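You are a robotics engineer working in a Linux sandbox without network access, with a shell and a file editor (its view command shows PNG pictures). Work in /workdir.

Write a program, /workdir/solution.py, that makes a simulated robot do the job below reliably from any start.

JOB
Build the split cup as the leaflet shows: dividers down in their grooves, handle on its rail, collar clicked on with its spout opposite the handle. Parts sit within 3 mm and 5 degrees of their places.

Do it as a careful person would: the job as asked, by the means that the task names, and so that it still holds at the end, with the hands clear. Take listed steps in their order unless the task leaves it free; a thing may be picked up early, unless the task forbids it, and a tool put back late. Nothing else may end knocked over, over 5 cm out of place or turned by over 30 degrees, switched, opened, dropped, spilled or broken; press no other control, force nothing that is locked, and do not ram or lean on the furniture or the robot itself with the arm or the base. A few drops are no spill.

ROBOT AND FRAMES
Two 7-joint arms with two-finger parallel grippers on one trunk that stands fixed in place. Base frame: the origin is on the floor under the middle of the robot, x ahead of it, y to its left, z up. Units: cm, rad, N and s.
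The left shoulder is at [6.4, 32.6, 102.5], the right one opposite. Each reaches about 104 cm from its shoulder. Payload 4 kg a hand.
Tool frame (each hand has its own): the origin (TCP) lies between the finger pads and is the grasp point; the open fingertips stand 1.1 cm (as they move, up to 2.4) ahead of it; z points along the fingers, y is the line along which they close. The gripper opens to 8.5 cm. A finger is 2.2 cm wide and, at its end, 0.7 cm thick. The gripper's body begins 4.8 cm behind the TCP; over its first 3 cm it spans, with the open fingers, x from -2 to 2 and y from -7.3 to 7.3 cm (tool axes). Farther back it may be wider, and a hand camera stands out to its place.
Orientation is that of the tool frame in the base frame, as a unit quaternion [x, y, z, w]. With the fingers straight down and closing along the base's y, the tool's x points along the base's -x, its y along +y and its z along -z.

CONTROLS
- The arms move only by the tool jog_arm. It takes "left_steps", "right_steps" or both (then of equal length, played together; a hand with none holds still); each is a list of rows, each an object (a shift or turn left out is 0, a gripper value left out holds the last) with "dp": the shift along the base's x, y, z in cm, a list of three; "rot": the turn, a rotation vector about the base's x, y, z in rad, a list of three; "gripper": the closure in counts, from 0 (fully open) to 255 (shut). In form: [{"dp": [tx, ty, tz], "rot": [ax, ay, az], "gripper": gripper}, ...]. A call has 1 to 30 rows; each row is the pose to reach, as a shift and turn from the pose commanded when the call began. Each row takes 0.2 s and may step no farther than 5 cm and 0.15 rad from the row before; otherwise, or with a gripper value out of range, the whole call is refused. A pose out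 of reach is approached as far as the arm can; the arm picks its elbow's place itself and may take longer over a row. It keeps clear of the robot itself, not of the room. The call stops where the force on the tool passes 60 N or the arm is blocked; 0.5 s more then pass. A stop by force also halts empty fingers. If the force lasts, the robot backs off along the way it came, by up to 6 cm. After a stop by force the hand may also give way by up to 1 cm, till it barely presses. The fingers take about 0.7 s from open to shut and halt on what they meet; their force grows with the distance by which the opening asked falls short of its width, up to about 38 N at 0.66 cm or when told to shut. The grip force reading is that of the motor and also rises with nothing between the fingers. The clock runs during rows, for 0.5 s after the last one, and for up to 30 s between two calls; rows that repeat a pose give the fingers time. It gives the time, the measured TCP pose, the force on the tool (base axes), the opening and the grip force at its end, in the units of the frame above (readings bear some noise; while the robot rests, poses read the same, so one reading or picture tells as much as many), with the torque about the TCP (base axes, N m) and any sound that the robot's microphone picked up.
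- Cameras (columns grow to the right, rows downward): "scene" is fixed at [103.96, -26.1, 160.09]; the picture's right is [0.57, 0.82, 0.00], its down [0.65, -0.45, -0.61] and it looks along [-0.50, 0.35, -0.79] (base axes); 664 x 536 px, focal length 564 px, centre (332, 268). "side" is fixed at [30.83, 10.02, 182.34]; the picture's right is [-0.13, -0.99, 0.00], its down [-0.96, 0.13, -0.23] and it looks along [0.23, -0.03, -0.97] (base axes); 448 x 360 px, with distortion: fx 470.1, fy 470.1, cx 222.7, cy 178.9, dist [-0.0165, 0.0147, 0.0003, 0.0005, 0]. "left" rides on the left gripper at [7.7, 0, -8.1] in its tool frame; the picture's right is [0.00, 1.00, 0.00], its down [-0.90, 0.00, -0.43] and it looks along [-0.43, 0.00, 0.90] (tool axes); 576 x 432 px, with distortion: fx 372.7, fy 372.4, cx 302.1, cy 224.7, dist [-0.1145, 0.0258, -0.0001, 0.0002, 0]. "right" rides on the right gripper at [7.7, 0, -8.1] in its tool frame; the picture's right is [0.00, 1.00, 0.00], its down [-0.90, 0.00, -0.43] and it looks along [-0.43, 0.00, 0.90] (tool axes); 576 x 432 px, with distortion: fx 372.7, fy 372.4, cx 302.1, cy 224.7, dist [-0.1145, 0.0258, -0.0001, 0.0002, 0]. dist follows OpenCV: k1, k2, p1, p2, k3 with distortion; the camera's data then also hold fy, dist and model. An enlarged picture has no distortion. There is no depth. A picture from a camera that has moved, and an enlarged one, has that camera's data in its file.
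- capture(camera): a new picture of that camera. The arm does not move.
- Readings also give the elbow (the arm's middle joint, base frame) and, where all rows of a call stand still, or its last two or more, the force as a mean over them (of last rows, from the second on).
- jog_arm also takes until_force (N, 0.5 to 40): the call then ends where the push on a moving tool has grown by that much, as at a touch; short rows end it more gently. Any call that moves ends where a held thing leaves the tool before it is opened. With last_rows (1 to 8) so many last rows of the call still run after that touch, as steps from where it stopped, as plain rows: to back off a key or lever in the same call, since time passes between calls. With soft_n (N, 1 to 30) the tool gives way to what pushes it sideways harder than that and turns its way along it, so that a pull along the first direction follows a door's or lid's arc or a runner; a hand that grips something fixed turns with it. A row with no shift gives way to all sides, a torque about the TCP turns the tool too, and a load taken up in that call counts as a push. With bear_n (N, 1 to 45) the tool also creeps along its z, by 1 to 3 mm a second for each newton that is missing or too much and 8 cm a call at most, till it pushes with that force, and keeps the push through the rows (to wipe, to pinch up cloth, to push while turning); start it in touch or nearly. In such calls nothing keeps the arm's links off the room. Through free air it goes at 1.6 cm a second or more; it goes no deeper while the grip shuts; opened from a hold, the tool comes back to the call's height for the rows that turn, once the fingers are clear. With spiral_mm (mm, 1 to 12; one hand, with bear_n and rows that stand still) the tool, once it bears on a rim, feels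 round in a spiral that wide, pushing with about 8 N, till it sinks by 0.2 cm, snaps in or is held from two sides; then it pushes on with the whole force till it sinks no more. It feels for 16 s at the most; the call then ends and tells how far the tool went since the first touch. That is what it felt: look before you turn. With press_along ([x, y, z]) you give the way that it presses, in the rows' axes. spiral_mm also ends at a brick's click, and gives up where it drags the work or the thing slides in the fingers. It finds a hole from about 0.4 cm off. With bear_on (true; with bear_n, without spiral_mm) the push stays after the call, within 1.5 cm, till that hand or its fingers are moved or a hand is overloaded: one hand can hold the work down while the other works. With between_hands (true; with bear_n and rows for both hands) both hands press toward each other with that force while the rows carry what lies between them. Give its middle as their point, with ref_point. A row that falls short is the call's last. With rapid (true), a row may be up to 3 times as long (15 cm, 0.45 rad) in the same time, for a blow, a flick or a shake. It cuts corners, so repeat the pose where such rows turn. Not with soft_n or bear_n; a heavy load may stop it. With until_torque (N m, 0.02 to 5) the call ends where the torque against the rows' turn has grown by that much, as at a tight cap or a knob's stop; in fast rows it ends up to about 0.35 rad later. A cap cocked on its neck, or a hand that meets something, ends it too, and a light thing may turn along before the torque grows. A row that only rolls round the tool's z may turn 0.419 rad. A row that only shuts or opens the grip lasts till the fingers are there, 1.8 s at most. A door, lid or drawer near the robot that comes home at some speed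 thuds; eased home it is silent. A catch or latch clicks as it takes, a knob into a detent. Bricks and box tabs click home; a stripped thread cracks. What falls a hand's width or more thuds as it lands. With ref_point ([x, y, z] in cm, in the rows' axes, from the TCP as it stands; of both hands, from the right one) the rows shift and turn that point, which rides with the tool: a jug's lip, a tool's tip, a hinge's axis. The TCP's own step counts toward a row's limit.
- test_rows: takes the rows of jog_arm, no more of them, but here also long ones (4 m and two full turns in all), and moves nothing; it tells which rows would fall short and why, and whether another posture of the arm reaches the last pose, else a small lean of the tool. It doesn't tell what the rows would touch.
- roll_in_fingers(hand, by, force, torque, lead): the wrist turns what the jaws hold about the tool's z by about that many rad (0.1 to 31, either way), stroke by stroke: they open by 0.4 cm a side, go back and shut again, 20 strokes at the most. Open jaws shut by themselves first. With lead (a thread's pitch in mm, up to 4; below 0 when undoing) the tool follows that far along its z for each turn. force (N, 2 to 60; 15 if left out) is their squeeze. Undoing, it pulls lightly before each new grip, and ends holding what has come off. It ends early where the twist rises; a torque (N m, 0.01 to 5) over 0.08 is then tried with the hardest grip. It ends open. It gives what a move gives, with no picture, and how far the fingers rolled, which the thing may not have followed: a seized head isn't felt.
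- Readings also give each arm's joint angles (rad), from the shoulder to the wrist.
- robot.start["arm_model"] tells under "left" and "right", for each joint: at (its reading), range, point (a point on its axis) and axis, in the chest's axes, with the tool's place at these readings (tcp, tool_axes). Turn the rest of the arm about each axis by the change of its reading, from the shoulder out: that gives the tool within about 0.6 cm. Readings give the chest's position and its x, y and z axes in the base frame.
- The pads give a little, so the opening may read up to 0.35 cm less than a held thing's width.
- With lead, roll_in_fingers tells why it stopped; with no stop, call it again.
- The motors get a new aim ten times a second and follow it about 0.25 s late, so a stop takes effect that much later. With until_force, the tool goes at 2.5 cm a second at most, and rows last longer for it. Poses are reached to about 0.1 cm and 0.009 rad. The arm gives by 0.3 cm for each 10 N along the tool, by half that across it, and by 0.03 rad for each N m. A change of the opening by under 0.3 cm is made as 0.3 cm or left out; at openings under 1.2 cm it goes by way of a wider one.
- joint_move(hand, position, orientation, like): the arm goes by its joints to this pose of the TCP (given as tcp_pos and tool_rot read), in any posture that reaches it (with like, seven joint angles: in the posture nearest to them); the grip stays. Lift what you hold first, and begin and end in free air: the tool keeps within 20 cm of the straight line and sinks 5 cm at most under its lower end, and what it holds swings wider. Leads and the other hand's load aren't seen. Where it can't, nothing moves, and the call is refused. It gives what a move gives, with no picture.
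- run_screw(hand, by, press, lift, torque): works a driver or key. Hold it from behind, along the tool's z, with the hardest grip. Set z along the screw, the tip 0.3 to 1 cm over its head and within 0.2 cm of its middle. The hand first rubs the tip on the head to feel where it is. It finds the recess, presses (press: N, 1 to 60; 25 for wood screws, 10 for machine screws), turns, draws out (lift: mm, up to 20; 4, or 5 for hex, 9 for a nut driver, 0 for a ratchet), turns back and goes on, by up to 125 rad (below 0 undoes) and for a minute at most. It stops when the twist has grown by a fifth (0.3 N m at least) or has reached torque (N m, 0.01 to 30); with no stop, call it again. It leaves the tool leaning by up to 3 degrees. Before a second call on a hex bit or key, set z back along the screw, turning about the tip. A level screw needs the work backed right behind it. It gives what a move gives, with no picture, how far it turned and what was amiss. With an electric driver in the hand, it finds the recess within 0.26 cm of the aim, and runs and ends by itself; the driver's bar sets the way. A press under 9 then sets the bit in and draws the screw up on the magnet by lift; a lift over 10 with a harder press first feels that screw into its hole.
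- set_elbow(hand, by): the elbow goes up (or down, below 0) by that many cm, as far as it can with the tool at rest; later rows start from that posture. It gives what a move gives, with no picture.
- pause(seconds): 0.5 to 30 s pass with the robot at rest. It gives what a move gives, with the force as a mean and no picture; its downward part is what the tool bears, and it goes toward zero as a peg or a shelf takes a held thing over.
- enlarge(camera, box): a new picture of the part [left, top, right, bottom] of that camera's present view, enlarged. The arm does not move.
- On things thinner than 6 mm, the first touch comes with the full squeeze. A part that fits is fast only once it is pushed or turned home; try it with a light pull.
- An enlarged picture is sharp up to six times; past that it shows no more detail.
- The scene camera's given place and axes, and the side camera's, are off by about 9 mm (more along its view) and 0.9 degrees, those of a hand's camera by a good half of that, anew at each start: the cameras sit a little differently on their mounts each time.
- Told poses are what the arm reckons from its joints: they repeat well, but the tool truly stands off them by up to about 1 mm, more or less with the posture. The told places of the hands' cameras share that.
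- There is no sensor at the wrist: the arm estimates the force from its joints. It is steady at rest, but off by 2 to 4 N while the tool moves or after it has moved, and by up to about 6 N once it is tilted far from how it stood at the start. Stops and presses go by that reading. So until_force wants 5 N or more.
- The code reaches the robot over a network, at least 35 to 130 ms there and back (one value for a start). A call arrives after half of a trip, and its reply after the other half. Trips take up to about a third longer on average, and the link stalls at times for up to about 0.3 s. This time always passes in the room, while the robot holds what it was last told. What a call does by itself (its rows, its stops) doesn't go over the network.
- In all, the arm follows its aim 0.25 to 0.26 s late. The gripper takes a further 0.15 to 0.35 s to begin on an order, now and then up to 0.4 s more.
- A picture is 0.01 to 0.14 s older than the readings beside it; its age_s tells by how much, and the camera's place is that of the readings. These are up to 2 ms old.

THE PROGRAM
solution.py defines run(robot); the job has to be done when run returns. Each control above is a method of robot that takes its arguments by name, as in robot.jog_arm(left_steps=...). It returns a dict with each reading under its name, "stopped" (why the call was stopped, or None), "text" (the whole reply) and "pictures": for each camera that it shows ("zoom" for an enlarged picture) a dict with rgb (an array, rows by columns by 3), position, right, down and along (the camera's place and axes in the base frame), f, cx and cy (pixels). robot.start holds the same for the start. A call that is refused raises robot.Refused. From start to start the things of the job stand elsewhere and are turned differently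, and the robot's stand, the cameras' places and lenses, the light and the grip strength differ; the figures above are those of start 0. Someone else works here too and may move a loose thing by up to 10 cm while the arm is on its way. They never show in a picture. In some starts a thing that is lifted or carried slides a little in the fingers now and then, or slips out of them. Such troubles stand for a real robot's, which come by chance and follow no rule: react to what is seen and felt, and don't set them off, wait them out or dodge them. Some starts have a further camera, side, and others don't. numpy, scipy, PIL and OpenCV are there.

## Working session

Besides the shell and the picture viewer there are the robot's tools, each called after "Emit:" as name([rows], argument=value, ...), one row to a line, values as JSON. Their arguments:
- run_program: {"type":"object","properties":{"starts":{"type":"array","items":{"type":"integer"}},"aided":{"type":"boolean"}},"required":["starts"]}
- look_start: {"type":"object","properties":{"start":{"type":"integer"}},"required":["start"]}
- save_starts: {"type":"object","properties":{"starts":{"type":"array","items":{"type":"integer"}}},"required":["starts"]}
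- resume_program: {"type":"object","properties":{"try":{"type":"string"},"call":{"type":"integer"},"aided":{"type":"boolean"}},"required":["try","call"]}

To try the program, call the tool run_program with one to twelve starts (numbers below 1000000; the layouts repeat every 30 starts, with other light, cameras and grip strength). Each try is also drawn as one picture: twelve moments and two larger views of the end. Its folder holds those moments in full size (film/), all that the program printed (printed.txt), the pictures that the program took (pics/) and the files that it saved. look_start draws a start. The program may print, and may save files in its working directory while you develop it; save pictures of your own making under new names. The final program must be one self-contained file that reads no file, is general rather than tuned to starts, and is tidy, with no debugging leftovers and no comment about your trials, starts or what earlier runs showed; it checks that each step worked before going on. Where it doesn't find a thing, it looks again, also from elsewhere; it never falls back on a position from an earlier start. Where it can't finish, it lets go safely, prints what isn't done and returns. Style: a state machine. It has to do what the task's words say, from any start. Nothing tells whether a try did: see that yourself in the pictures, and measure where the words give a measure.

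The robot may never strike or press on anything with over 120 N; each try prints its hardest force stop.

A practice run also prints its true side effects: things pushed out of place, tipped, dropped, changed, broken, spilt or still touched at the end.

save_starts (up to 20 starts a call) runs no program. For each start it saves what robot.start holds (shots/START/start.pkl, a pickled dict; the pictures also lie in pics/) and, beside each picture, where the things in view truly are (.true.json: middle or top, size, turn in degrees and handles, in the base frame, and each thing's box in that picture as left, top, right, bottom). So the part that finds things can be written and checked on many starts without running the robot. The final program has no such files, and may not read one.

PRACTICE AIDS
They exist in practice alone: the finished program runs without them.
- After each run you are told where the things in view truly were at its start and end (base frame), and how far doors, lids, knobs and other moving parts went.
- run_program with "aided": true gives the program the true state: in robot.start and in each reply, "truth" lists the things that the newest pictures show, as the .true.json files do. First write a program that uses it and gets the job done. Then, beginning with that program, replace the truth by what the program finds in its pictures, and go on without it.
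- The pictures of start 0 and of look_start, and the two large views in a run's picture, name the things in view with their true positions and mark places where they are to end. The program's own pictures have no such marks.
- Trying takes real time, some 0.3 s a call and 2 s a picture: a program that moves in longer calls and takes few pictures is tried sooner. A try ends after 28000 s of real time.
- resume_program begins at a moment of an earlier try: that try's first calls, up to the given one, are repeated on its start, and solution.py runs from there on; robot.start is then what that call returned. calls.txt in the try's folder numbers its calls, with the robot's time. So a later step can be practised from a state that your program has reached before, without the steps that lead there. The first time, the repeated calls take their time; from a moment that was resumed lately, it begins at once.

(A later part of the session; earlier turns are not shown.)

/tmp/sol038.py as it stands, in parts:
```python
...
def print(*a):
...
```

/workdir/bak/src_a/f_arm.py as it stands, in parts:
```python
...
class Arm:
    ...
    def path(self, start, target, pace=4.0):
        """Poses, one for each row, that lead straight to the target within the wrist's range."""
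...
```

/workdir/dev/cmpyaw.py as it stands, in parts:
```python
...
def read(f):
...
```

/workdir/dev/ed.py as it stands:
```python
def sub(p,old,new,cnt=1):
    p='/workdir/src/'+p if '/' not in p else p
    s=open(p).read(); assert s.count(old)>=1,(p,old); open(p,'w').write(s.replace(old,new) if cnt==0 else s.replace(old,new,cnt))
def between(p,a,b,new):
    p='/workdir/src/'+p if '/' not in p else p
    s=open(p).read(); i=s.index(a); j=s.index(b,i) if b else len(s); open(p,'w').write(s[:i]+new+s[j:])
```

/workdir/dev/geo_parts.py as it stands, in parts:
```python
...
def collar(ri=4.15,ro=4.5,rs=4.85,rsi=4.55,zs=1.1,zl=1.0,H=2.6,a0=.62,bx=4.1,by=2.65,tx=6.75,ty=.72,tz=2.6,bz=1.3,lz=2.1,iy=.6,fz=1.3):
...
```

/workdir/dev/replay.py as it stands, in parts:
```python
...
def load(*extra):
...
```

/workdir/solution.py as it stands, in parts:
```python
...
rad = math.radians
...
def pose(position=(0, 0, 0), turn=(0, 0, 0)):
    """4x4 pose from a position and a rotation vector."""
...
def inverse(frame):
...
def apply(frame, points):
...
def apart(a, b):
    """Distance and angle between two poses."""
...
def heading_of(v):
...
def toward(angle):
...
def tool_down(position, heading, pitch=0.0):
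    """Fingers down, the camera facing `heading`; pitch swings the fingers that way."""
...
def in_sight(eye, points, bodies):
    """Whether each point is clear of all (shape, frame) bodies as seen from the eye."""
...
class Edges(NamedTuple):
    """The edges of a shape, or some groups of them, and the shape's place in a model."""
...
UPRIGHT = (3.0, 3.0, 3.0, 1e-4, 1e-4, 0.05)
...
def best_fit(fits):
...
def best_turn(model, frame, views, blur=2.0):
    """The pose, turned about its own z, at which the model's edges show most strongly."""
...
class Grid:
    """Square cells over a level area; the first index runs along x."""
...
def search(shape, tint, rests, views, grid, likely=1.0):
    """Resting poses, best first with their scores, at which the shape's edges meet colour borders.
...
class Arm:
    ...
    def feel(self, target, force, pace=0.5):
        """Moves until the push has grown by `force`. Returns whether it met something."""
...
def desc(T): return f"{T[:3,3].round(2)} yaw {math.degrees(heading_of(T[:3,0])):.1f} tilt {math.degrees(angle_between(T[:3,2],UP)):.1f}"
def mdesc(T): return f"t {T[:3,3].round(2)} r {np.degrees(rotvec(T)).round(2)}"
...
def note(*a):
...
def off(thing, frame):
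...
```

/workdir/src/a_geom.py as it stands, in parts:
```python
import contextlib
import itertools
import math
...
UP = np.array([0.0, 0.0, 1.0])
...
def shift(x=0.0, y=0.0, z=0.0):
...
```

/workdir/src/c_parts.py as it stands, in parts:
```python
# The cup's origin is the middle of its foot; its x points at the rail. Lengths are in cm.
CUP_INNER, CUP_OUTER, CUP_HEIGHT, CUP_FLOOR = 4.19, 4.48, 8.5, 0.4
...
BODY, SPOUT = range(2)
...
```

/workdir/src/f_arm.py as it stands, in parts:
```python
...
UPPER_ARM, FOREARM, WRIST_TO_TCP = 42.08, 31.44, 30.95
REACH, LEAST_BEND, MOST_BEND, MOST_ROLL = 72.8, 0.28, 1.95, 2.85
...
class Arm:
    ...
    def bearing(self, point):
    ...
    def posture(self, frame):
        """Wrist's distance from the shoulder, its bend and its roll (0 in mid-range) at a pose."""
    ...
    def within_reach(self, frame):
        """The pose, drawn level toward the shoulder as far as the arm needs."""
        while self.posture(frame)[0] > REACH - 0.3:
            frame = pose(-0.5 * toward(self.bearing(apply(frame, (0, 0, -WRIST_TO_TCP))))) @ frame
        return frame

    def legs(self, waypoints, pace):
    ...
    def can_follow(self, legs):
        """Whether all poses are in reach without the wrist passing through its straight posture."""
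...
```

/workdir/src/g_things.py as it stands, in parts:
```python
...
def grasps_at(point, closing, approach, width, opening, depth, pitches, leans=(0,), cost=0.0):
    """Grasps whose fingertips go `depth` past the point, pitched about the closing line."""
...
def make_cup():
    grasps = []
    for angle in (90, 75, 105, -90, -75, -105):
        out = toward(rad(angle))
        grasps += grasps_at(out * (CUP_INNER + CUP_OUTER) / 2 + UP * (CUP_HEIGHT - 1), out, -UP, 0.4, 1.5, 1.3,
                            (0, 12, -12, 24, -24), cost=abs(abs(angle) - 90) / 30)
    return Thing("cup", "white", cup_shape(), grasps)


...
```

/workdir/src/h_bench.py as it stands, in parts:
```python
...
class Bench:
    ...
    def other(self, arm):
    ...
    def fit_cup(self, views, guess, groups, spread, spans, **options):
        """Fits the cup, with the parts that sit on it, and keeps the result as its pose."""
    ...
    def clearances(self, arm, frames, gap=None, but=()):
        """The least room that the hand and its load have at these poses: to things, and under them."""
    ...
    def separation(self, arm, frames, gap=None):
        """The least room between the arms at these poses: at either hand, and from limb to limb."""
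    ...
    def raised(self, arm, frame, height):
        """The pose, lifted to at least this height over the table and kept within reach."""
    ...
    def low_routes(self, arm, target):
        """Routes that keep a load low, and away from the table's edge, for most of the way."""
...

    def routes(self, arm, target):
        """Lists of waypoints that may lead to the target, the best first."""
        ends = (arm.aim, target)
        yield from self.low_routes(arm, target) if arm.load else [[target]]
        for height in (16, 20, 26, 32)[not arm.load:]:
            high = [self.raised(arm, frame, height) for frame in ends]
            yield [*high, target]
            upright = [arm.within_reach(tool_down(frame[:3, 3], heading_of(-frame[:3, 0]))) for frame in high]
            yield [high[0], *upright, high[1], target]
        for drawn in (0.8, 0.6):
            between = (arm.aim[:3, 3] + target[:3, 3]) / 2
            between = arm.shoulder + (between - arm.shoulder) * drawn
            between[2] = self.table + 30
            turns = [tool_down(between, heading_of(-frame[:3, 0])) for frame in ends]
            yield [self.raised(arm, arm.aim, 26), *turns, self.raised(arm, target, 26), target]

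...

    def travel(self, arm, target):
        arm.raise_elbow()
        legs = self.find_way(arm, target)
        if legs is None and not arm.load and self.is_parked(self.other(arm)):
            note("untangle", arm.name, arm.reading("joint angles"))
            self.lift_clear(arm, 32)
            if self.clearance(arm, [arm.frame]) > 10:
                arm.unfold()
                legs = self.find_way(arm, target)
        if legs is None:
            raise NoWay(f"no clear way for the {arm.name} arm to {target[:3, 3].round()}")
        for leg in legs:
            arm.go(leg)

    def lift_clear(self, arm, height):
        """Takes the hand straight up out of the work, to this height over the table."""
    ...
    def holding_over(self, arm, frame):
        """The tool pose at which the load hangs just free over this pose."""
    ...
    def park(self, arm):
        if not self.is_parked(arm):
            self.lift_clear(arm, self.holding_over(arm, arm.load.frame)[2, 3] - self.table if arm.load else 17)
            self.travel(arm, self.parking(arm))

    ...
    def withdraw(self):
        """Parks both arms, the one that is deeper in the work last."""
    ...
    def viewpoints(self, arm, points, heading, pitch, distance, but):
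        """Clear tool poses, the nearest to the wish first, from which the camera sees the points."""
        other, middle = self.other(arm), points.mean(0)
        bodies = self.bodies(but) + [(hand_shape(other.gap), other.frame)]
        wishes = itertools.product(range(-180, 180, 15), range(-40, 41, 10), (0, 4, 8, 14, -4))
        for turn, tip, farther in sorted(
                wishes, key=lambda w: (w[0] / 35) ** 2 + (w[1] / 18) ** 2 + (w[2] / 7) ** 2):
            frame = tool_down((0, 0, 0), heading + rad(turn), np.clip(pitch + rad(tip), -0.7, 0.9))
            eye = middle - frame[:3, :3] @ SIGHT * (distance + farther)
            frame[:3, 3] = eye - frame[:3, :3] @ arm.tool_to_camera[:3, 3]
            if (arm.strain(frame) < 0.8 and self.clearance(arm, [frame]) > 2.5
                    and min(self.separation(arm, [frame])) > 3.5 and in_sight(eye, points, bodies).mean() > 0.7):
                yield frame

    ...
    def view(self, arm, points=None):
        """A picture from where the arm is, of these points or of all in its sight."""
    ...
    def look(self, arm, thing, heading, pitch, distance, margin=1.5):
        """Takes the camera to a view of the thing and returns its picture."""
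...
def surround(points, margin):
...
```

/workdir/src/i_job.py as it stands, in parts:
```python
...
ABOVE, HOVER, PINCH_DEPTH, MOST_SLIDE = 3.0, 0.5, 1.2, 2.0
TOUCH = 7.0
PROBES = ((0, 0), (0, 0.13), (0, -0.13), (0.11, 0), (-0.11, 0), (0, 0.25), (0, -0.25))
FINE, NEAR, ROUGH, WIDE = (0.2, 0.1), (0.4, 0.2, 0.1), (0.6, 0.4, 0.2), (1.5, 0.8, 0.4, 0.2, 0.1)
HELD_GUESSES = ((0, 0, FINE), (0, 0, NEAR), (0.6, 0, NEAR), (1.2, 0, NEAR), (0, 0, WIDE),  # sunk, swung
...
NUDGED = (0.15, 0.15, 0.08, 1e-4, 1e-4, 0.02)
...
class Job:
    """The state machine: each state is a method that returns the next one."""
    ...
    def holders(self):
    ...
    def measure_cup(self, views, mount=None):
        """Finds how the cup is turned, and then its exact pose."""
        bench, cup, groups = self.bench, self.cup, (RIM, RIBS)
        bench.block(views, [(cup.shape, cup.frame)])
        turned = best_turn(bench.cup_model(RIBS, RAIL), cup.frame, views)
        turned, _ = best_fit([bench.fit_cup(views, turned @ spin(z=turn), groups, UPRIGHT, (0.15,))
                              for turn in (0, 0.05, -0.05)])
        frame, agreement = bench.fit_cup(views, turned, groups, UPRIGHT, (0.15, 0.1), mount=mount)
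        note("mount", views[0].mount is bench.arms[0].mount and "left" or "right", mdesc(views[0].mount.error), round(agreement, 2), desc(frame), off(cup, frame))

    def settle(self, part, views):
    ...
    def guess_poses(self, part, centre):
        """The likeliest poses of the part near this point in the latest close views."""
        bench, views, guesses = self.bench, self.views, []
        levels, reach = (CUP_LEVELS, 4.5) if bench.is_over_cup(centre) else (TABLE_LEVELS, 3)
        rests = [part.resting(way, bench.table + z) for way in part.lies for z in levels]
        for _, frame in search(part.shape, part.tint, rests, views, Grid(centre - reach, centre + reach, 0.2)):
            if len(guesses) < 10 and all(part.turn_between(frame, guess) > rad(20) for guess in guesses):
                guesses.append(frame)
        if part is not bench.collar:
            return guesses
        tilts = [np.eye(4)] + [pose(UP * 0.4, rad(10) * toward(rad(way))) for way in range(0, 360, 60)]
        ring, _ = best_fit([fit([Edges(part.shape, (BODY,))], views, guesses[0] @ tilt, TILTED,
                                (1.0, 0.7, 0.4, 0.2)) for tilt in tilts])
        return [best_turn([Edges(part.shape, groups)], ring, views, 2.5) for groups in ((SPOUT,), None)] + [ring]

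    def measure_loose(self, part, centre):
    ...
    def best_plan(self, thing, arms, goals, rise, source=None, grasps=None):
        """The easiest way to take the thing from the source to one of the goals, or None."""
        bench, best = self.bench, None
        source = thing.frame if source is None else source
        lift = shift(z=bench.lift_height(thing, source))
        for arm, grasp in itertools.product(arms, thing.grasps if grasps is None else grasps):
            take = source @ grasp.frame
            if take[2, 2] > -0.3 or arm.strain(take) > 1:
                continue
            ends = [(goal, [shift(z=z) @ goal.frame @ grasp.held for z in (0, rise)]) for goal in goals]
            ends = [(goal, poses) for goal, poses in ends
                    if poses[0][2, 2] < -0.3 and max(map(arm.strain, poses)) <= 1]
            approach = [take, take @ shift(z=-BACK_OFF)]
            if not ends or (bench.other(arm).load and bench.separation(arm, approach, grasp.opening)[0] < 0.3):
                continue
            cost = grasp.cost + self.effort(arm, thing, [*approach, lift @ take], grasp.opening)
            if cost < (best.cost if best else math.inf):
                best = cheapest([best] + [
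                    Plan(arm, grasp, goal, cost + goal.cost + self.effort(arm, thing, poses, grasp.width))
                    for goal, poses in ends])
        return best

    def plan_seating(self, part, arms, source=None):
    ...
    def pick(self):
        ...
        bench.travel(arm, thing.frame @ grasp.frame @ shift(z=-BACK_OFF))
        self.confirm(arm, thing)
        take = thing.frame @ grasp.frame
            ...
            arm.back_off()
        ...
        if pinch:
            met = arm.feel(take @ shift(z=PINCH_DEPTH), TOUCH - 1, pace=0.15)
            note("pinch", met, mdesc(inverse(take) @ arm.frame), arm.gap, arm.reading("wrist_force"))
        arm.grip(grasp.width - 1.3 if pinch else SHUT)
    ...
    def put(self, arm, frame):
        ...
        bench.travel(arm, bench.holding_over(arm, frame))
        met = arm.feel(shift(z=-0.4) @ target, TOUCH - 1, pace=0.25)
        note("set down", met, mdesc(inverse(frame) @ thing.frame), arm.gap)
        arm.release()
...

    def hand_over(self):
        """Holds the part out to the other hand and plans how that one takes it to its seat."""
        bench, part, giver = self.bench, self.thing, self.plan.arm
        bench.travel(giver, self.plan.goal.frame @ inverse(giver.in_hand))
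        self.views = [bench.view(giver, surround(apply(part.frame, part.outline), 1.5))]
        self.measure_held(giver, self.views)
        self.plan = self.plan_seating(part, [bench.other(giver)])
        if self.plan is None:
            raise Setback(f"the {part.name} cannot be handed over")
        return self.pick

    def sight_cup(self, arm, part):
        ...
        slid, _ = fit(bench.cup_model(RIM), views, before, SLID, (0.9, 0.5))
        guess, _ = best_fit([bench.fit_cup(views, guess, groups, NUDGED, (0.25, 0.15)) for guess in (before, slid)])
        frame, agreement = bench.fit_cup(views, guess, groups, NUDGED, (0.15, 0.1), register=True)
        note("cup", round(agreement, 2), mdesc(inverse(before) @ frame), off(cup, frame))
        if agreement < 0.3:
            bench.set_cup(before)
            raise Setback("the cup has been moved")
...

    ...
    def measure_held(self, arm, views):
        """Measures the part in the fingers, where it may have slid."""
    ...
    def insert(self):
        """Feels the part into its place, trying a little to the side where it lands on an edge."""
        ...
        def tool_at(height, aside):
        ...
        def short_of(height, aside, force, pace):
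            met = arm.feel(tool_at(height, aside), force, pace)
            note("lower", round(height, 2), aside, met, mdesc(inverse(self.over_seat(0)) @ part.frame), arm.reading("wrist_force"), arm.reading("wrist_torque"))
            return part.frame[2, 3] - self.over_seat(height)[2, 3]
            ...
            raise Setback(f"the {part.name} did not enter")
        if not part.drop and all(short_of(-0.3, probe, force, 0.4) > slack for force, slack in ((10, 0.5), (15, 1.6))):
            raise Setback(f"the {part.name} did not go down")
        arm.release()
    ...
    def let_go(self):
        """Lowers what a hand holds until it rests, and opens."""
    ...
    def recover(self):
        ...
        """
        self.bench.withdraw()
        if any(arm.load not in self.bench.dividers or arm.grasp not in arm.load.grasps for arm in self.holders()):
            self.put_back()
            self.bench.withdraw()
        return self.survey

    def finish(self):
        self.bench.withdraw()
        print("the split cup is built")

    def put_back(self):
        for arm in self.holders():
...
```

```bash
cd /workdir && cat dev/drops.py; python3 dev/drops.py 2>&1 | tail -70; cat dev/planall.py
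```

```text
import glob,re,pickle,sys,numpy as np
NM={'teal':'wide teal divider','pink':'narrow pink divider','handle':'purple cup handle','collar':'grey spout collar'}
for d in sorted(glob.glob('/workdir/runs/0[2-9]*')):
    try: notes=open(d+'/notes.txt').read(); start,log=pickle.load(open(d+'/rec.pkl','rb'))
    except: continue
    e=re.findall(r'edge ([\d.]+)',notes)
    for m in re.finditer(r'setback in (\w+): the (\w+) [a-z ]*slipped out[^\n]*\n\[(\d+)\] STATE',notes):
        n=int(m[3]); r=next(r for _,_,r in log[:n][::-1] if isinstance(r,dict) and 't' in r)
        pl=re.findall(r'plan (left|right) \S+ grasp t \[(.*?)\]',notes[:m.start()])[-1]; arm=pl[0]
        inj='INJECTED' in notes[max(0,m.start()-300):m.start()]
        T=lambda k:[t for t in next((r['truth'] for _,_,r in log[:k][::-1] if isinstance(r,dict) and r.get('truth')),[]) if t['name']==NM[m[2]]]
        p=np.array(r[arm+'_tcp_pos']); a=T(n); b=T(n+30)
        if not a or len(a)!=len(b): print(d[-11:],m[1],m[2],'lost', (p-(float(e[-1]),0,76)).round(1)); continue
        i=int(np.argmin([np.linalg.norm((np.array(t['centre'])-p)[:2]) for t in a])); c=np.array(b[i]['centre'])
        print(d[-11:],'inj' if inj else 'nat',m[1],m[2],'gz',pl[1].split()[2],'tcp',(p-(float(e[-1]),0,76)).round(1),'moved',(c-p)[:2].round(1),'z',round(c[2]-76,1),'tilt',b[i].get('tilt'))
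/024_start1 nat pick teal gz 11.2 tcp [16.  37.9 14.9] moved [ 0.  -0.1] z 6.2 tilt 0
/024_start6 nat align collar gz 4.1 tcp [ 19.6 -12.4  18.6] moved [-4.9 -0.2] z 2.2 tilt 0
/024_start7 nat align pink gz 11.18 tcp [16.5 16.5 17.8] moved [ 0.3 -2.1] z 6.2 tilt 2
025_start52 nat align teal gz 11.2 tcp [ 7.3 13.7 22.4] moved [-1.3 -0.1] z 11.1 tilt 42
/025_start6 nat pick pink gz 11.2 tcp [ 9.2 40.4 15. ] moved [-0.1 -0.1] z 6.2 tilt 1
/025_start6 nat align collar gz 4.1 tcp [13.9 -2.9 20. ] moved [ 3.7 -1.4] z 2.2 tilt 0
/025_start6 nat align collar gz 4.1 tcp [16.   0.6 20. ] moved [-1.   3.4] z 2.2 tilt 0
/025_start6 nat align collar gz 4.1 tcp [16.4  8.8 19.6] moved [0.9 1.4] z 1.9 tilt 6
026_start15 nat align pink gz 10.7 tcp [10.8 27.4 26. ] moved [ -1.6 -10.4] z 5.7 tilt 0
026_start52 nat align pink gz 10.7 tcp [ 9.3 29.4 26. ] moved [8.1 4.4] z 6.2 tilt 0
/026_start6 nat pick teal gz 10.7 tcp [17.5 40.3 14.4] moved [-0.  -0.5] z 6.2 tilt 0
027_start15 nat recover handle gz 4.95 tcp [15.3 24.6 24.1] moved [6.6 6.3] z 2.1 tilt 90
028_start16 inj align pink gz 10.7 tcp [11.2 19.6 15.2] moved [1.9 3.6] z 5.1 tilt 39
028_start16 nat recover pink gz 10.7 tcp [ 4.6  1.1 25.9] moved [ -6.8 -11.7] z 1.0 tilt 90
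028_start16 nat recover pink gz 3.5 tcp [-1.5 -9.1  7.6] moved [-1.  -1.3] z 1.0 tilt 90
028_start16 nat recover pink gz 3.5 tcp [ 1.  -7.  10.7] moved [-1.7  1.1] z 3.4 tilt 90
028_start16 nat align handle gz 4.94 tcp [17.2 -8.   9.5] moved [-2.2  0.5] z 2.5 tilt 0
028_start19 inj align pink gz 10.7 tcp [12.8 14.6 15.2] moved [3.5 5.5] z 6.2 tilt 0
028_start21 inj align pink gz 10.67 tcp [15.8 11.2 15.4] moved [-0.7 -7.2] z 3.1 tilt 90
028_start22 inj align collar gz 3.15 tcp [15.7  0.5  7.9] moved [0.4 6.1] z 2.2 tilt 0
028_start24 inj align collar gz 3.15 tcp [10.  -7.   6.9] moved [ 0.8 -3.4] z 2.2 tilt 0
028_start25 inj align teal gz 10.7 tcp [16.3 22.5 15.3] moved [-0.  0.] z 5.3 tilt 0
028_start26 inj align collar gz 2.99 tcp [ 15.9 -14.8  11.4] moved [-3.2  1.7] z 2.2 tilt 0
028_start28 inj align pink gz 10.7 tcp [12.2 29.6 15.1] moved [ 5.2 -1.6] z 6.2 tilt 0
028_start29 inj align handle gz 4.95 tcp [  4.2 -14.2  11.8] moved [-23.8  60.7] z -75.0 tilt 90
028_start31 inj align teal gz 10.7 tcp [16.   8.5 15.2] moved [ 0.2 -2.7] z 0.1 tilt 90
028_start32 inj align teal gz 10.7 tcp [16.3 24.6 15.3] moved [0.7 0.4] z 0.1 tilt 90
028_start33 inj align teal gz 10.68 tcp [ 8.1 -0.1 22.2] moved [-3.8  0.5] z 8.6 tilt 90
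031_start28 nat hand_over pink gz 3.5 tcp [10.8 31.  16. ] moved [-4.4 -5.2] z 1.0 tilt 90
031_start28 nat hand_over pink gz 3.5 tcp [ 6.3  4.6 16. ] moved [7.4 3.8] z 0.6 tilt 93
035_start28 nat hand_over pink gz 5.2 tcp [14.  39.   8.2] moved [-1.1 -1.7] z 2.4 tilt 75
038_start34 inj align teal gz 10.7 tcp [15.9 16.7 16.8] moved [ 2.4 -4.9] z 0.1 tilt 90
038_start36 inj align handle gz 4.95 tcp [11.5  4.5 10.9] moved [ 5.4 -4.3] z 3.0 tilt 90
038_start37 nat pick teal gz 10.68 tcp [15.5 27.8 15.6] moved [0.  0.1] z 6.2 tilt 0
038_start37 nat pick teal gz 10.68 tcp [15.5 27.8 16.2] moved [-0.2  0.5] z 6.2 tilt 2
038_start37 inj align collar gz 2.99 tcp [13.  -9.6 17.5] moved [5.5 0.9] z 1.8 tilt 8
038_start38 inj align teal gz 10.7 tcp [16.1 15.2 22.2] moved [-6.1  1.1] z 0.7 tilt 87
038_start39 inj pick teal gz 10.7 tcp [ 7.6 11.8 15.5] moved [0.  0.1] z 6.2 tilt 0
038_start40 inj align teal gz 10.7 tcp [12.7  6.6 16.7] moved [ 5.7 -4.2] z 0.6 tilt 93
038_start40 nat hand_over teal gz 5.2 tcp [19.8  1.5  8. ] moved [-1.1 -0.6] z 0.1 tilt 90
038_start43 nat align teal gz 10.7 tcp [10.5 16.2 16.8] moved [-1.8 -2.4] z 4.6 tilt 47
038_start43 inj align pink gz 10.7 tcp [13.2 16.9 16.8] moved [3.1 3.2] z 6.2 tilt 2
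038_start43 nat pick pink gz 10.7 tcp [15.6 18.9 16.4] moved [ 0.3 -0. ] z 6.2 tilt 1
038_start44 inj align collar gz 2.99 tcp [ 10.9 -20.8   9.5] moved [-1.1 -5. ] z 2.1 tilt 12
038_start45 inj align teal gz 10.7 tcp [12.8 27.8 22.2] moved [3.1 0.8] z 4.5 tilt 33
038_start46 inj align pink gz 10.7 tcp [16.   4.5 16.7] moved [ 1.6 -2. ] z 0.1 tilt 90
038_start46 nat set_down pink gz 3.95 tcp [18.9  5.8  5.9] moved [-0.4 -4.6] z 0.1 tilt 90
038_start46 nat recover pink gz 10.7 tcp [-13.1 -45.9  32. ] moved [29.8 40. ] z 0.7 tilt 84
038_start47 inj align collar gz 2.99 tcp [11.5 -8.8 17.6] moved [1.6 2.5] z 2.2 tilt 0
040_start48 nat pick teal gz 10.7 tcp [ 9.  14.7 16.8] moved [-0.2 -0.1] z 6.2 tilt 2
040_start48 nat insert teal gz 10.7 tcp [ 7.9 -2.4 14.8] moved [ 0. -0.] z 5.7 tilt 0
040_start48 nat align teal gz 10.7 tcp [ 9.9  8.7 16.8] moved [-9.4  7.9] z -75.9 tilt 90
040_start53 nat align pink gz 10.7 tcp [14.7 20.7 16.8] moved [2.2 6.1] z 6.2 tilt 0
040_start55 nat align teal gz 10.7 tcp [12.6 36.2 16.7] moved [6.  5.7] z 2.4 tilt 90
040_start57 nat align teal gz 10.7 tcp [ 9.8 22.2 16.7] moved [ 4.5 -5.1] z 0.1 tilt 90
040_start57 nat hand_over teal gz 5.2 tcp [15.3 18.8 13.7] moved [2.9 0.7] z 0.6 tilt 95
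040_start57 nat pick teal gz 3.95 tcp [15.9 21.2  6. ] moved [ 1.9 -1.3] z 0.6 tilt 95
040_start57 nat align pink gz 10.7 tcp [11.2 29.5 16.7] moved [4.3 1.4] z 6.2 tilt 0
040_start57 nat set_down pink gz 3.95 tcp [ 7.4 21.7  2.8] moved [-2.3 -3.1] z 0.1 tilt 90
040_start57 nat set_down pink gz 3.95 tcp [ 6.3 21.4  6.8] moved [-3.2 -2.6] z 0.1 tilt 90
040_start64 nat align teal gz 10.7 tcp [16.4 15.8 16.8] moved [1.9 2.2] z 0.6 tilt 90
040_start64 nat pick teal gz 3.5 tcp [17.2 16.6  6.8] moved [-0.3  0.5] z 0.1 tilt 90
040_start64 nat hand_over teal gz 1.8 tcp [14.6 14.4  9.3] moved [1.6 1.4] z 0.1 tilt 90
040_start67 nat align teal gz 10.7 tcp [10.7 19.3 16.6] moved [-1.7  5.5] z 5.9 tilt 19
"""python3 dev/planall.py RUN...: replays up to the first part, then plans all of the job from the coarse poses."""
import sys,io,contextlib,time; sys.path.insert(0,'/workdir/dev')
from replay import *
class Stop(BaseException): pass
for run in sys.argv[1:]:
    G=load(); J=G['Job']; keep={}
    def locate(s): keep['job']=s; raise Stop
    J.locate=locate
    try:
        with contextlib.redirect_stdout(io.StringIO()): G['run'](Replay(run,None))
    except (Stop,End) as e: pass
    if 'job' not in keep: print(run,'diverged'); continue
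    job=keep['job']; b=job.bench; shift=G['shift']; print('==',run,'cup',G['desc'](job.cup.frame))
    for p in b.parts:
        if p.frame is None: print(p.name,'missing'); continue
        if p in b.dividers: p.frame[2,3]=b.table+0.85
        else: p.frame[2,3]+=0.3
        p.frame=max((p.frame@t for t in p.twins),key=lambda f:f[2,2])
    for p in b.parts:
        seats=[(job.cup.frame@shift(z=p.drop)@p.seat@t,t) for t in p.twins]; t0=time.time()
        pl=job.best_plan(p,b.arms,seats,p.entry+G['ABOVE'])
        print('  ',p.name,G['desc'](p.frame),'->',pl and (pl.arm.name,round(pl.cost,2),pl.grasp.width,round(pl.grasp.cost,2)),round(time.time()-t0,1),'s')
        p.seated=True; b.set_cup(job.cup.frame)
    t0=time.time(); G['_ECHO']=True
    try: job.plan_press()
    except G['Setback'] as e: print(e)
    print('   ',round(time.time()-t0,1),'s')
```

```bash
cd /workdir && for r in runs/040_*; do echo "== $r"; cat $r/printed.txt | sort | uniq -c | sort -rn | head -12; done
```

```text
== runs/040_start48
     16 setback in locate: the teal divider was not found
      1 setback in pick: the teal divider has slipped out of the fingers
      1 setback in insert: the teal divider has slipped out of the fingers
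      1 setback in align: the teal divider has slipped out of the fingers
      1 not done: teal divider not in place, pink divider not in place, pink divider not in place, handle not in place, collar not in place, collar not clicked on
      1 cpu 286
== runs/040_start50
     11 setback in recover: no clear way for the right arm to [65. 27. 87.]
      2 setback in pick: the teal divider has been moved
      1 setback in pick: the teal divider has slipped out of the fingers
      1 setback in pick: the cup has been moved
      1 setback in hand_over: the teal divider is not seen in the fingers
      1 setback in align: the teal divider has slipped out of the fingers
== runs/040_start53
      1 the split cup is built
      1 setback in align: the pink divider has slipped out of the fingers
      1 cpu 113
== runs/040_start54
      1 the split cup is built
      1 cpu 72
== runs/040_start55
      7 setback in locate: the teal divider cannot be taken as it lies
      1 the split cup is built
      1 setback in align: the teal divider has slipped out of the fingers
      1 cpu 227
== runs/040_start56
      1 the split cup is built
      1 cpu 78
== runs/040_start57
      3 setback in pick: the fingers did not close on the pink divider
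      2 setback in set_down: the pink divider has slipped out of the fingers
      1 the split cup is built
      1 setback in pick: the teal divider has slipped out of the fingers
      1 setback in hand_over: the teal divider has slipped out of the fingers
      1 setback in align: the teal divider has slipped out of the fingers
      1 setback in align: the pink divider has slipped out of the fingers
      1 cpu 270
== runs/040_start61
      1 the split cup is built
      1 cpu 68
== runs/040_start62
      1 the split cup is built
      1 cpu 76
== runs/040_start64
      1 the split cup is built
      1 setback in pick: the teal divider has slipped out of the fingers
      1 setback in hand_over: the teal divider has slipped out of the fingers
      1 setback in align: the teal divider has slipped out of the fingers
      1 cpu 136
== runs/040_start66
      2 setback in check: the teal divider is not seen in its place
      1 the split cup is built
      1 cpu 106
== runs/040_start67
     17 setback in locate: the teal divider cannot be taken as it lies
      1 setback in locate: the teal divider was not found
      1 setback in align: the teal divider has slipped out of the fingers
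      1 not done: teal divider not in place, pink divider not in place, pink divider not in place, handle not in place, collar not in place, collar not clicked on
      1 cpu 316
```

```bash
cd /workdir && which gcc cc g++ clang tcc; pip list 2>/dev/null; cat dev/lay.py; grep -h "^\[[0-9]*\] table" runs/0[34]*/notes.txt | awk '{print $5}' | cut -c1-2 | sort | uniq -c; python3 - <<'E'
import json
t=json.load(open('/workdir/shots/3/pics/'+sorted(f for f in __import__('os').listdir('/workdir/shots/3/pics') if 'scene.true' in f)[0]))
print(json.dumps(t)[:3000])
E
```

```text
import json,glob,pickle,numpy as np
def layout(s):
    th={}
    for f in glob.glob(f'/workdir/shots/{s}/pics/*.true.json'):
        for t in json.load(open(f))['things']:
            if 'size' in t: th[(t['name'],tuple(t['centre']))]=t
    return list(th.values())
def start(s): return pickle.load(open(f'/workdir/shots/{s}/start.pkl','rb'))
     37 43
     31 44
      4 45
      2 48
     63 49
      4 50
    116 54
      3 55
      2 59
{"time_s": 0.0, "things": [{"name": "white split cup", "centre": [68.0, -4.8, 80.2], "size": [10.1, 9.0, 8.5], "yaw": 143.0, "tilt": 0, "foot_top_z": [76.0, 84.5], "box": [377, 238, 432, 307]}, {"name": "narrow pink divider", "centre": [61.2, 27.2, 82.2], "size": [6.2, 0.2, 10.6], "yaw": -91.0, "tilt": 0, "foot_top_z": [76.9, 87.5], "box": [436, 137, 455, 186]}, {"name": "wide teal divider", "centre": [61.0, 15.6, 82.2], "size": [8.0, 0.2, 10.6], "yaw": -91.0, "tilt": 0, "foot_top_z": [76.9, 87.5], "box": [408, 164, 432, 218]}, {"name": "wide teal divider", "centre": [69.7, 27.1, 82.2], "size": [8.0, 0.2, 10.6], "yaw": -91.0, "tilt": 0, "foot_top_z": [76.9, 87.5], "box": [470, 150, 494, 203]}, {"name": "narrow pink divider", "centre": [69.5, 15.5, 82.2], "size": [6.2,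 0.2, 10.6], "yaw": -91.0, "tilt": 0, "foot_top_z": [76.9, 87.5], "box": [448, 180, 469, 232]}, {"name": "purple cup handle", "centre": [61.6, -19.1, 79.4], "size": [4.2, 2.1, 5.0], "yaw": 23.0, "tilt": 0, "foot_top_z": [76.9, 81.9], "box": [314, 295, 341, 324]}, {"name": "grey spout collar", "centre": [70.2, -37.2, 78.2], "size": [11.6, 9.7, 2.6], "yaw": 134.0, "tilt": 0, "foot_top_z": [76.9, 79.5], "box": [274, 386, 340, 460]}, {"name": "divider stand", "centre": [65.1, 21.3, 77.6], "size": [24.0, 18.0, 3.3], "yaw": -91.0, "tilt": 0, "foot_top_z": [76.0, 79.3], "box": [382, 159, 509, 253]}, {"name": "cup parts board", "centre": [66.1, -26.6, 76.4], "size": [24.0, 18.0, 0.9], "yaw": -94.0, "tilt": 0, "foot_top_z": [76.0, 76.9], "box": [233, 293, 412, 455]}]}which: no gcc in (/usr/local/sbin:/usr/local/bin:/usr/sbin:/usr/bin:/sbin:/bin)
which: no cc in (/usr/local/sbin:/usr/local/bin:/usr/sbin:/usr/bin:/sbin:/bin)
which: no g++ in (/usr/local/sbin:/usr/local/bin:/usr/sbin:/usr/bin:/sbin:/bin)
which: no clang in (/usr/local/sbin:/usr/local/bin:/usr/sbin:/usr/bin:/sbin:/bin)
which: no tcc in (/usr/local/sbin:/usr/local/bin:/usr/sbin:/usr/bin:/sbin:/bin)
```

```bash
cd /workdir && python3 - <<'E'
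import sys; sys.path.insert(0,'dev')
from ed import *
sub('f_arm.py','''        while self.posture(frame)[0] > REACH - 0.3:
            frame = pose(-0.5 * toward(self.bearing(apply(frame, (0, 0, -WRIST_TO_TCP))))) @ frame
        return frame
''','''        *level, rise = apply(frame, (0, 0, -WRIST_TO_TCP)) - self.shoulder
        excess = math.hypot(*level) - math.sqrt(max(0, (REACH - 0.5) ** 2 - rise ** 2))
        return pose(-max(0, excess) * toward(heading_of(level))) @ frame
''')
sub('h_bench.py','''            self.lift_clear(arm, self.holding_over(arm, arm.load.frame)[2, 3] - self.table if arm.load else 17)
''','''            height = self.holding_over(arm, arm.load.frame)[2, 3] - self.table if arm.load else 17
            self.lift_clear(arm, min(height, 22))
''')
between('h_bench.py','    def routes(self','    def travel(','''    def high_routes(self, arm, target):
        """Routes that lead over all things, the lowest first."""
        ends = (arm.aim, target)
        for height in (16, 20, 26, 32)[not arm.load:]:
            high = [self.raised(arm, frame, height) for frame in ends]
            yield [*high, target]
            upright = [arm.within_reach(tool_down(frame[:3, 3], heading_of(-frame[:3, 0]))) for frame in high]
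            yield [high[0], *upright, high[1], target]
        for drawn in (0.8, 0.6):
            between = (arm.aim[:3, 3] + target[:3, 3]) / 2
            between = arm.shoulder + (between - arm.shoulder) * drawn
            between[2] = self.table + 30
            turns = [tool_down(between, heading_of(-frame[:3, 0])) for frame in ends]
            yield [self.raised(arm, arm.aim, 26), *turns, self.raised(arm, target, 26), target]

    def find_way(self, arm, target):
        """The legs of the first route that is clear and in reach, or None."""
        def margins(frames):
            return np.array([*self.clearances(arm, frames), self.separation(arm, frames)[0]])

        def clear(routes):
            for route in routes:
                route = [b for a, b in itertools.pairwise([arm.aim, *route]) if max(apart(a, b)) > 0.01]
                if all((margins(leg) > needed).all() for leg in arm.legs(route, pace=1.5)):
                    yield route

        needed = np.minimum(margins([arm.frame]) - 0.2,
                            np.clip(margins([target]) - 0.2, (-0.2, -0.2, 0.5), (2, 2.5, 3)))
        low = clear(self.low_routes(arm, target) if arm.load else [[target]])
        for route in itertools.chain(itertools.islice(low, 12), clear(self.high_routes(arm, target))):
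            legs = arm.legs(route, pace=2.0 if arm.load else 4.0)
            if arm.can_follow(legs):
                note("route", arm.load and [(f[:3, 3] - (self.edge, 0, self.table)).round(1).tolist() for f in [arm.aim] + route])
                return legs
        return None

''')
between('i_job.py','''        self.bench.withdraw()
        if any(arm.load not in''','    def finish(','''        try:
            self.bench.withdraw()
            if any(arm.load not in self.bench.dividers or arm.grasp not in arm.load.grasps
                   for arm in self.holders()):
                self.put_back()
        except NoWay:
            self.let_go()
        self.bench.withdraw()
        return self.survey

''')
sub('i_job.py','''        bench, part, giver = self.bench, self.thing, self.plan.arm
        bench.travel(giver, self.plan.goal.frame @ inverse(giver.in_hand))
        self.views = [bench.view(giver, surround(apply(part.frame, part.outline), 1.5))]
        self.measure_held(giver, self.views)
        self.plan = self.plan_seating(part, [bench.other(giver)])
''','''        bench, part, giver = self.bench, self.thing, self.plan.arm
        taker = bench.other(giver)
        bench.travel(giver, self.plan.goal.frame @ inverse(giver.in_hand))
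        self.views = [bench.view(giver, surround(apply(part.frame, part.outline), 1.5))]
        if giver.grasp.width < 1:  # held by its faces, it shows this camera only its edge
            self.views.append(bench.look(taker, part, taker.bearing(part.centre), rad(28), 26))
        self.measure_held(giver, self.views)
        self.plan = self.plan_seating(part, [taker])
''')
E
cat > dev/tidy.py <<'E'
"""python3 dev/tidy.py: writes the final solution.py from src without the note lines."""
import glob,re,ast
text=''.join(open(f).read() for f in sorted(glob.glob('/workdir/src/[a-z]_*.py')))
lines=[l for l in text.split('\n') if not re.match(r'\s*note\(',l)]
text='\n'.join(lines)
text=re.sub(r'\n+(# -{20,})',r'\n\n\n\1',text).rstrip('\n')+'\n'
assert 'note(' not in text
tree=ast.parse(text)
for f in ast.walk(tree):
    if isinstance(f,ast.FunctionDef):
        st={n.id for n in ast.walk(f) if isinstance(n,ast.Name) and isinstance(n.ctx,ast.Store)}|{a.arg for a in f.args.args}
        ld={n.id for n in ast.walk(f) if isinstance(n,ast.Name) and isinstance(n.ctx,ast.Load)}
        if st-ld-{'_','self'}: print('unused in',f.name,st-ld-{'_','self'})
names=re.findall(r'\w+',text)
for n in tree.body:
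    for m in ([n]+[b for b in n.body if isinstance(b,ast.FunctionDef)] if isinstance(n,ast.ClassDef) else [n]):
        ids=[m.name] if hasattr(m,'name') else [x.id for x in ast.walk(m) if isinstance(x,ast.Name) and isinstance(x.ctx,ast.Store)] if isinstance(m,ast.Assign) else [a.asname or a.name for a in getattr(m,'names',[])]
        for i in ids:
            if names.count(i)<2 and not i.startswith('__'): print('unused',i)
for i,l in enumerate(text.split('\n')):
    if len(l)>110: print('long',i+1,len(l),l.strip()[:70])
open('/workdir/solution.py','w').write(text); print(len(text.split('\n')),'lines')
E
python3 dev/tidy.py
```

```text
unused in measure_cup {'agreement', 'frame'}
unused in pick {'met'}
unused in put {'met'}
unused in sight_cup {'frame'}
unused in insert {'met'}
unused in short_of {'met'}
long 1022 111 grasps += grasps_at(out * (CUP_INNER + CUP_OUTER) / 2 + UP * (CUP_HEIG
long 1340 113 and min(self.separation(arm, [frame])) > 3.5 and in_sight(eye, points,
long 1672 111 for _, frame in search(part.shape, part.tint, rests, views, Grid(centr
long 1680 113 return [best_turn([Edges(part.shape, groups)], ring, views, 2.5) for g
long 1719 111 if not ends or (bench.other(arm).load and bench.separation(arm, approa
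long 1872 116 guess, _ = best_fit([bench.fit_cup(views, guess, groups, NUDGED, (0.25
long 1945 119 if not part.drop and all(short_of(-0.3, probe, force, 0.4) > slack for
2045 lines
```

```bash
cd /workdir && python3 - <<'E'
import sys; sys.path.insert(0,'dev')
from ed import *
sub('a_geom.py','import contextlib\n','''"""Builds the split cup: two teal dividers, two pink ones, the handle, and last the collar.

Things are measured by fitting edge models to the pictures of the hands' cameras. One hand sets
each part in while the other hand's camera watches; both hands press the collar until it clicks.
After any setback, such as a thing that was moved or has slipped, the bench is surveyed anew.
The state machine is the class Job. Lengths are in cm, angles in rad and forces in N.
"""

import contextlib
''')
sub('c_parts.py',"its x points at the rail. Lengths are in cm.","its x points at the rail.")
sub('i_job.py','''        frame, agreement = bench.fit_cup(views, turned, groups, UPRIGHT, (0.15, 0.1), mount=mount)
        note("mount", views[0].mount is bench.arms[0].mount and "left" or "right", mdesc(views[0].mount.error), round(agreement, 2), desc(frame), off(cup, frame))
''','''        bench.fit_cup(views, turned, groups, UPRIGHT, (0.15, 0.1), mount=mount)
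        note("mount", views[0].mount is bench.arms[0].mount and "left" or "right", mdesc(views[0].mount.error), "-", desc(cup.frame), off(cup, cup.frame))
''')
sub('i_job.py','''            met = arm.feel(take @ shift(z=PINCH_DEPTH), TOUCH - 1, pace=0.15)
            note("pinch", met, ''','''            arm.feel(take @ shift(z=PINCH_DEPTH), TOUCH - 1, pace=0.15)
            note("pinch", ''')
sub('i_job.py','''        met = arm.feel(shift(z=-0.4) @ target, TOUCH - 1, pace=0.25)
        note("set down", met, ''','''        arm.feel(shift(z=-0.4) @ target, TOUCH - 1, pace=0.25)
        note("set down", ''')
sub('i_job.py','''            met = arm.feel(tool_at(height, aside), force, pace)
            note("lower", round(height, 2), aside, met, ''','''            arm.feel(tool_at(height, aside), force, pace)
            note("lower", round(height, 2), aside, ''')
sub('i_job.py','''        guess, _ = best_fit([bench.fit_cup(views, guess, groups, NUDGED, (0.25, 0.15)) for guess in (before, slid)])
        frame, agreement = bench.fit_cup(views, guess, groups, NUDGED, (0.15, 0.1), register=True)
        note("cup", round(agreement, 2), mdesc(inverse(before) @ frame), off(cup, frame))
''','''        guess, _ = best_fit([bench.fit_cup(views, guess, groups, NUDGED, (0.25, 0.15))
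                             for guess in (before, slid)])
        _, agreement = bench.fit_cup(views, guess, groups, NUDGED, (0.15, 0.1), register=True)
        note("cup", round(agreement, 2), mdesc(inverse(before) @ cup.frame), off(cup, cup.frame))
''')
sub('i_job.py','''        if not part.drop and all(short_of(-0.3, probe, force, 0.4) > slack for force, slack in ((10, 0.5), (15, 1.6))):
''','''        if not part.drop and all(short_of(-0.3, probe, force, 0.4) > slack for force, slack in PUSHES):
''')
sub('i_job.py','''FINE, NEAR, ROUGH''','''PUSHES = ((10, 0.5), (15, 1.6))  # force, and how far short of its aim the part may stop at that force
FINE, NEAR, ROUGH''')
sub('g_things.py','''        grasps += grasps_at(out * (CUP_INNER + CUP_OUTER) / 2 + UP * (CUP_HEIGHT - 1), out, -UP, 0.4, 1.5, 1.3,
                            (0, 12, -12, 24, -24), cost=abs(abs(angle) - 90) / 30)
''','''        wall = out * (CUP_INNER + CUP_OUTER) / 2 + UP * (CUP_HEIGHT - 1)
        grasps += grasps_at(wall, out, -UP, 0.4, 1.5, 1.3, (0, 12, -12, 24, -24),
                            cost=abs(abs(angle) - 90) / 30)
''')
sub('h_bench.py','''                    and min(self.separation(arm, [frame])) > 3.5 and in_sight(eye, points, bodies).mean() > 0.7):
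''','''                    and min(self.separation(arm, [frame])) > 3.5
                    and in_sight(eye, points, bodies).mean() > 0.7):
''')
sub('i_job.py','''        for _, frame in search(part.shape, part.tint, rests, views, Grid(centre - reach, centre + reach, 0.2)):
''','''        grid = Grid(centre - reach, centre + reach, 0.2)
        for _, frame in search(part.shape, part.tint, rests, views, grid):
''')
sub('i_job.py','''        return [best_turn([Edges(part.shape, groups)], ring, views, 2.5) for groups in ((SPOUT,), None)] + [ring]
''','''        turned = [best_turn([Edges(part.shape, groups)], ring, views, 2.5) for groups in ((SPOUT,), None)]
        return [*turned, ring]
''')
sub('i_job.py','''            if not ends or (bench.other(arm).load and bench.separation(arm, approach, grasp.opening)[0] < 0.3):
''','''            if not ends or (bench.other(arm).load
                            and bench.separation(arm, approach, grasp.opening)[0] < 0.3):
''')
E
python3 dev/tidy.py && python3 -m py_compile solution.py && rm -rf __pycache__ && cp -r src bak/src_k && cp solution.py bak/tidy_k.py && (time LOOSE=1 python3 dev/replay.py 040_start61 2>&1 | tail -5)
```

```text
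2060 lines
[384] STATE choose collar t 534.5
[384] STATE finish collar t 534.5
[386] route None
the split cup is built
cpu 97
real	1m16.250s
user	1m37.843s
sys	0m0.474s
```

Emit:
run_program(starts=[100,101,102])

```text
start 100: the program ran to its end; ended at 535 s after 381 calls; force stops 0; side effects: none; picture: runs/041_start100/film.png
truly, at the start (base frame, cm): white split cup middle [60.5, -5.6, 80.2], turned 180.0 degrees; narrow pink divider middle [52.2, 25.0, 82.2], turned -91.0 degrees; wide teal divider middle [52.0, 13.4, 82.2], turned -91.0 degrees; wide teal divider middle [60.7, 24.8, 82.2], turned -91.0 degrees; narrow pink divider middle [60.5, 13.2, 82.2], turned -91.0 degrees; purple cup handle middle [48.0, -26.2, 79.4], turned -114.0 degrees; grey spout collar middle [60.8, -38.3, 78.1], turned -173.0 degrees; divider stand middle [56.1, 19.1, 77.6], turned -91.0 degrees; split cup leaflet middle [77.5, -3.0, 89.5], turned -90.0 degrees; cup parts board middle [56.4, -25.5, 76.4], turned -93.0 degrees; copper stir stick middle [91.6, 22.5, 83.1], turned -169.0 degrees
truly, at the end (base frame, cm): white split cup middle [51.3, -3.7, 80.2], turned -115.0 degrees; narrow pink divider middle [53.9, -4.3, 81.7], turned 65.0 degrees; wide teal divider middle [52.4, -3.6, 81.7], turned 65.0 degrees; wide teal divider middle [50.7, -2.8, 81.7], turned 65.0 degrees; narrow pink divider middle [49.2, -2.2, 81.7], turned 65.0 degrees; purple cup handle middle [48.7, -9.3, 79.9], turned -115.0 degrees; grey spout collar middle [51.9, -2.3, 84.6], turned -116.0 degrees; cup parts board middle [56.4, -25.5, 76.4], turned -93.0 degrees
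truly, parts that move: kitchen scale tare button slides from 0 (shut) to 2 (open) mm: -0 at the start, -0 to -0 on the way, -0 at the end
the split cup is built

start 101: the program ran to its end; ended at 1137 s after 738 calls; force stops 0; side effects: none; picture: runs/041_start101/film.png
truly, at the start (base frame, cm): white split cup middle [66.0, 9.1, 80.2], turned 59.0 degrees; narrow pink divider middle [60.9, 39.5, 82.2], turned -88.0 degrees; wide teal divider middle [61.2, 27.9, 82.2], turned -88.0 degrees; wide teal divider middle [69.4, 39.7, 82.2], turned -88.0 degrees; narrow pink divider middle [69.7, 28.1, 82.2], turned -88.0 degrees; purple cup handle middle [62.4, -7.6, 79.4], turned -15.0 degrees; grey spout collar middle [67.8, -23.4, 78.2], turned -32.0 degrees; divider stand middle [65.0, 33.8, 77.6], turned -88.0 degrees; cup parts board middle [67.2, -15.5, 76.4], turned -90.0 degrees
truly, at the end (base frame, cm): white split cup middle [62.1, 5.5, 80.2], turned -117.0 degrees; narrow pink divider middle [64.7, 4.9, 81.7], turned 63.0 degrees; wide teal divider middle [63.2, 5.6, 81.7], turned 63.0 degrees; wide teal divider middle [61.5, 6.5, 81.7], turned -117.0 degrees; narrow pink divider middle [60.0, 7.2, 81.7], turned -117.0 degrees; purple cup handle middle [59.3, 0.0, 79.9], turned -117.0 degrees; grey spout collar middle [62.8, 6.9, 84.6], turned -117.0 degrees; divider stand middle [65.2, 34.1, 77.6], turned -88.0 degrees
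truly, parts that move: kitchen scale tare button slides from 0 (shut) to 2 (open) mm: -0 at the start, -0 to -0 on the way, -0 at the end
setback in pick: the teal divider has slipped out of the fingers
setback in align: the pink divider has slipped out of the fingers
setback in recover: the left arm did not get to [ 36.  46. 108.]
setback in pick: the fingers did not close on the pink divider
setback in pick: the fingers did not close on the pink divider
setback in hand_over: the pink divider has slipped out of the fingers
setback in pick: the fingers did not close on the pink divider
the split cup is built

start 102: the program ran to its end; ended at 630 s after 408 calls; force stops 0; side effects: none; picture: runs/041_start102/film.png
truly, at the start (base frame, cm): white split cup middle [68.8, -1.3, 80.2], turned 142.0 degrees; narrow pink divider middle [61.6, 29.7, 82.2], turned -85.0 degrees; wide teal divider middle [62.5, 18.1, 82.2], turned -85.0 degrees; wide teal divider middle [70.1, 30.4, 82.2], turned -85.0 degrees; narrow pink divider middle [71.0, 18.8, 82.2], turned -85.0 degrees; purple cup handle middle [69.9, -43.1, 77.0], turned 8.0 degrees; grey spout collar middle [69.9, -28.8, 78.2], turned 177.0 degrees; cup parts board middle [66.7, -25.2, 76.4], turned -91.0 degrees
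truly, at the end (base frame, cm): white split cup middle [61.9, -0.5, 80.2], turned -112.0 degrees; narrow pink divider middle [64.6, -0.9, 81.7], turned -112.0 degrees; wide teal divider middle [62.9, -0.2, 81.7], turned -112.0 degrees; wide teal divider middle [61.3, 0.5, 81.7], turned 68.0 degrees; narrow pink divider middle [59.7, 1.0, 81.7], turned -112.0 degrees; purple cup handle middle [59.6, -6.2, 79.9], turned -112.0 degrees; grey spout collar middle [62.5, 1.0, 84.6], turned -111.0 degrees
truly, parts that move: kitchen scale tare button slides from 0 (shut) to 2 (open) mm: -0 at the start, -0 to -0 on the way, -0 at the end
the split cup is built
```

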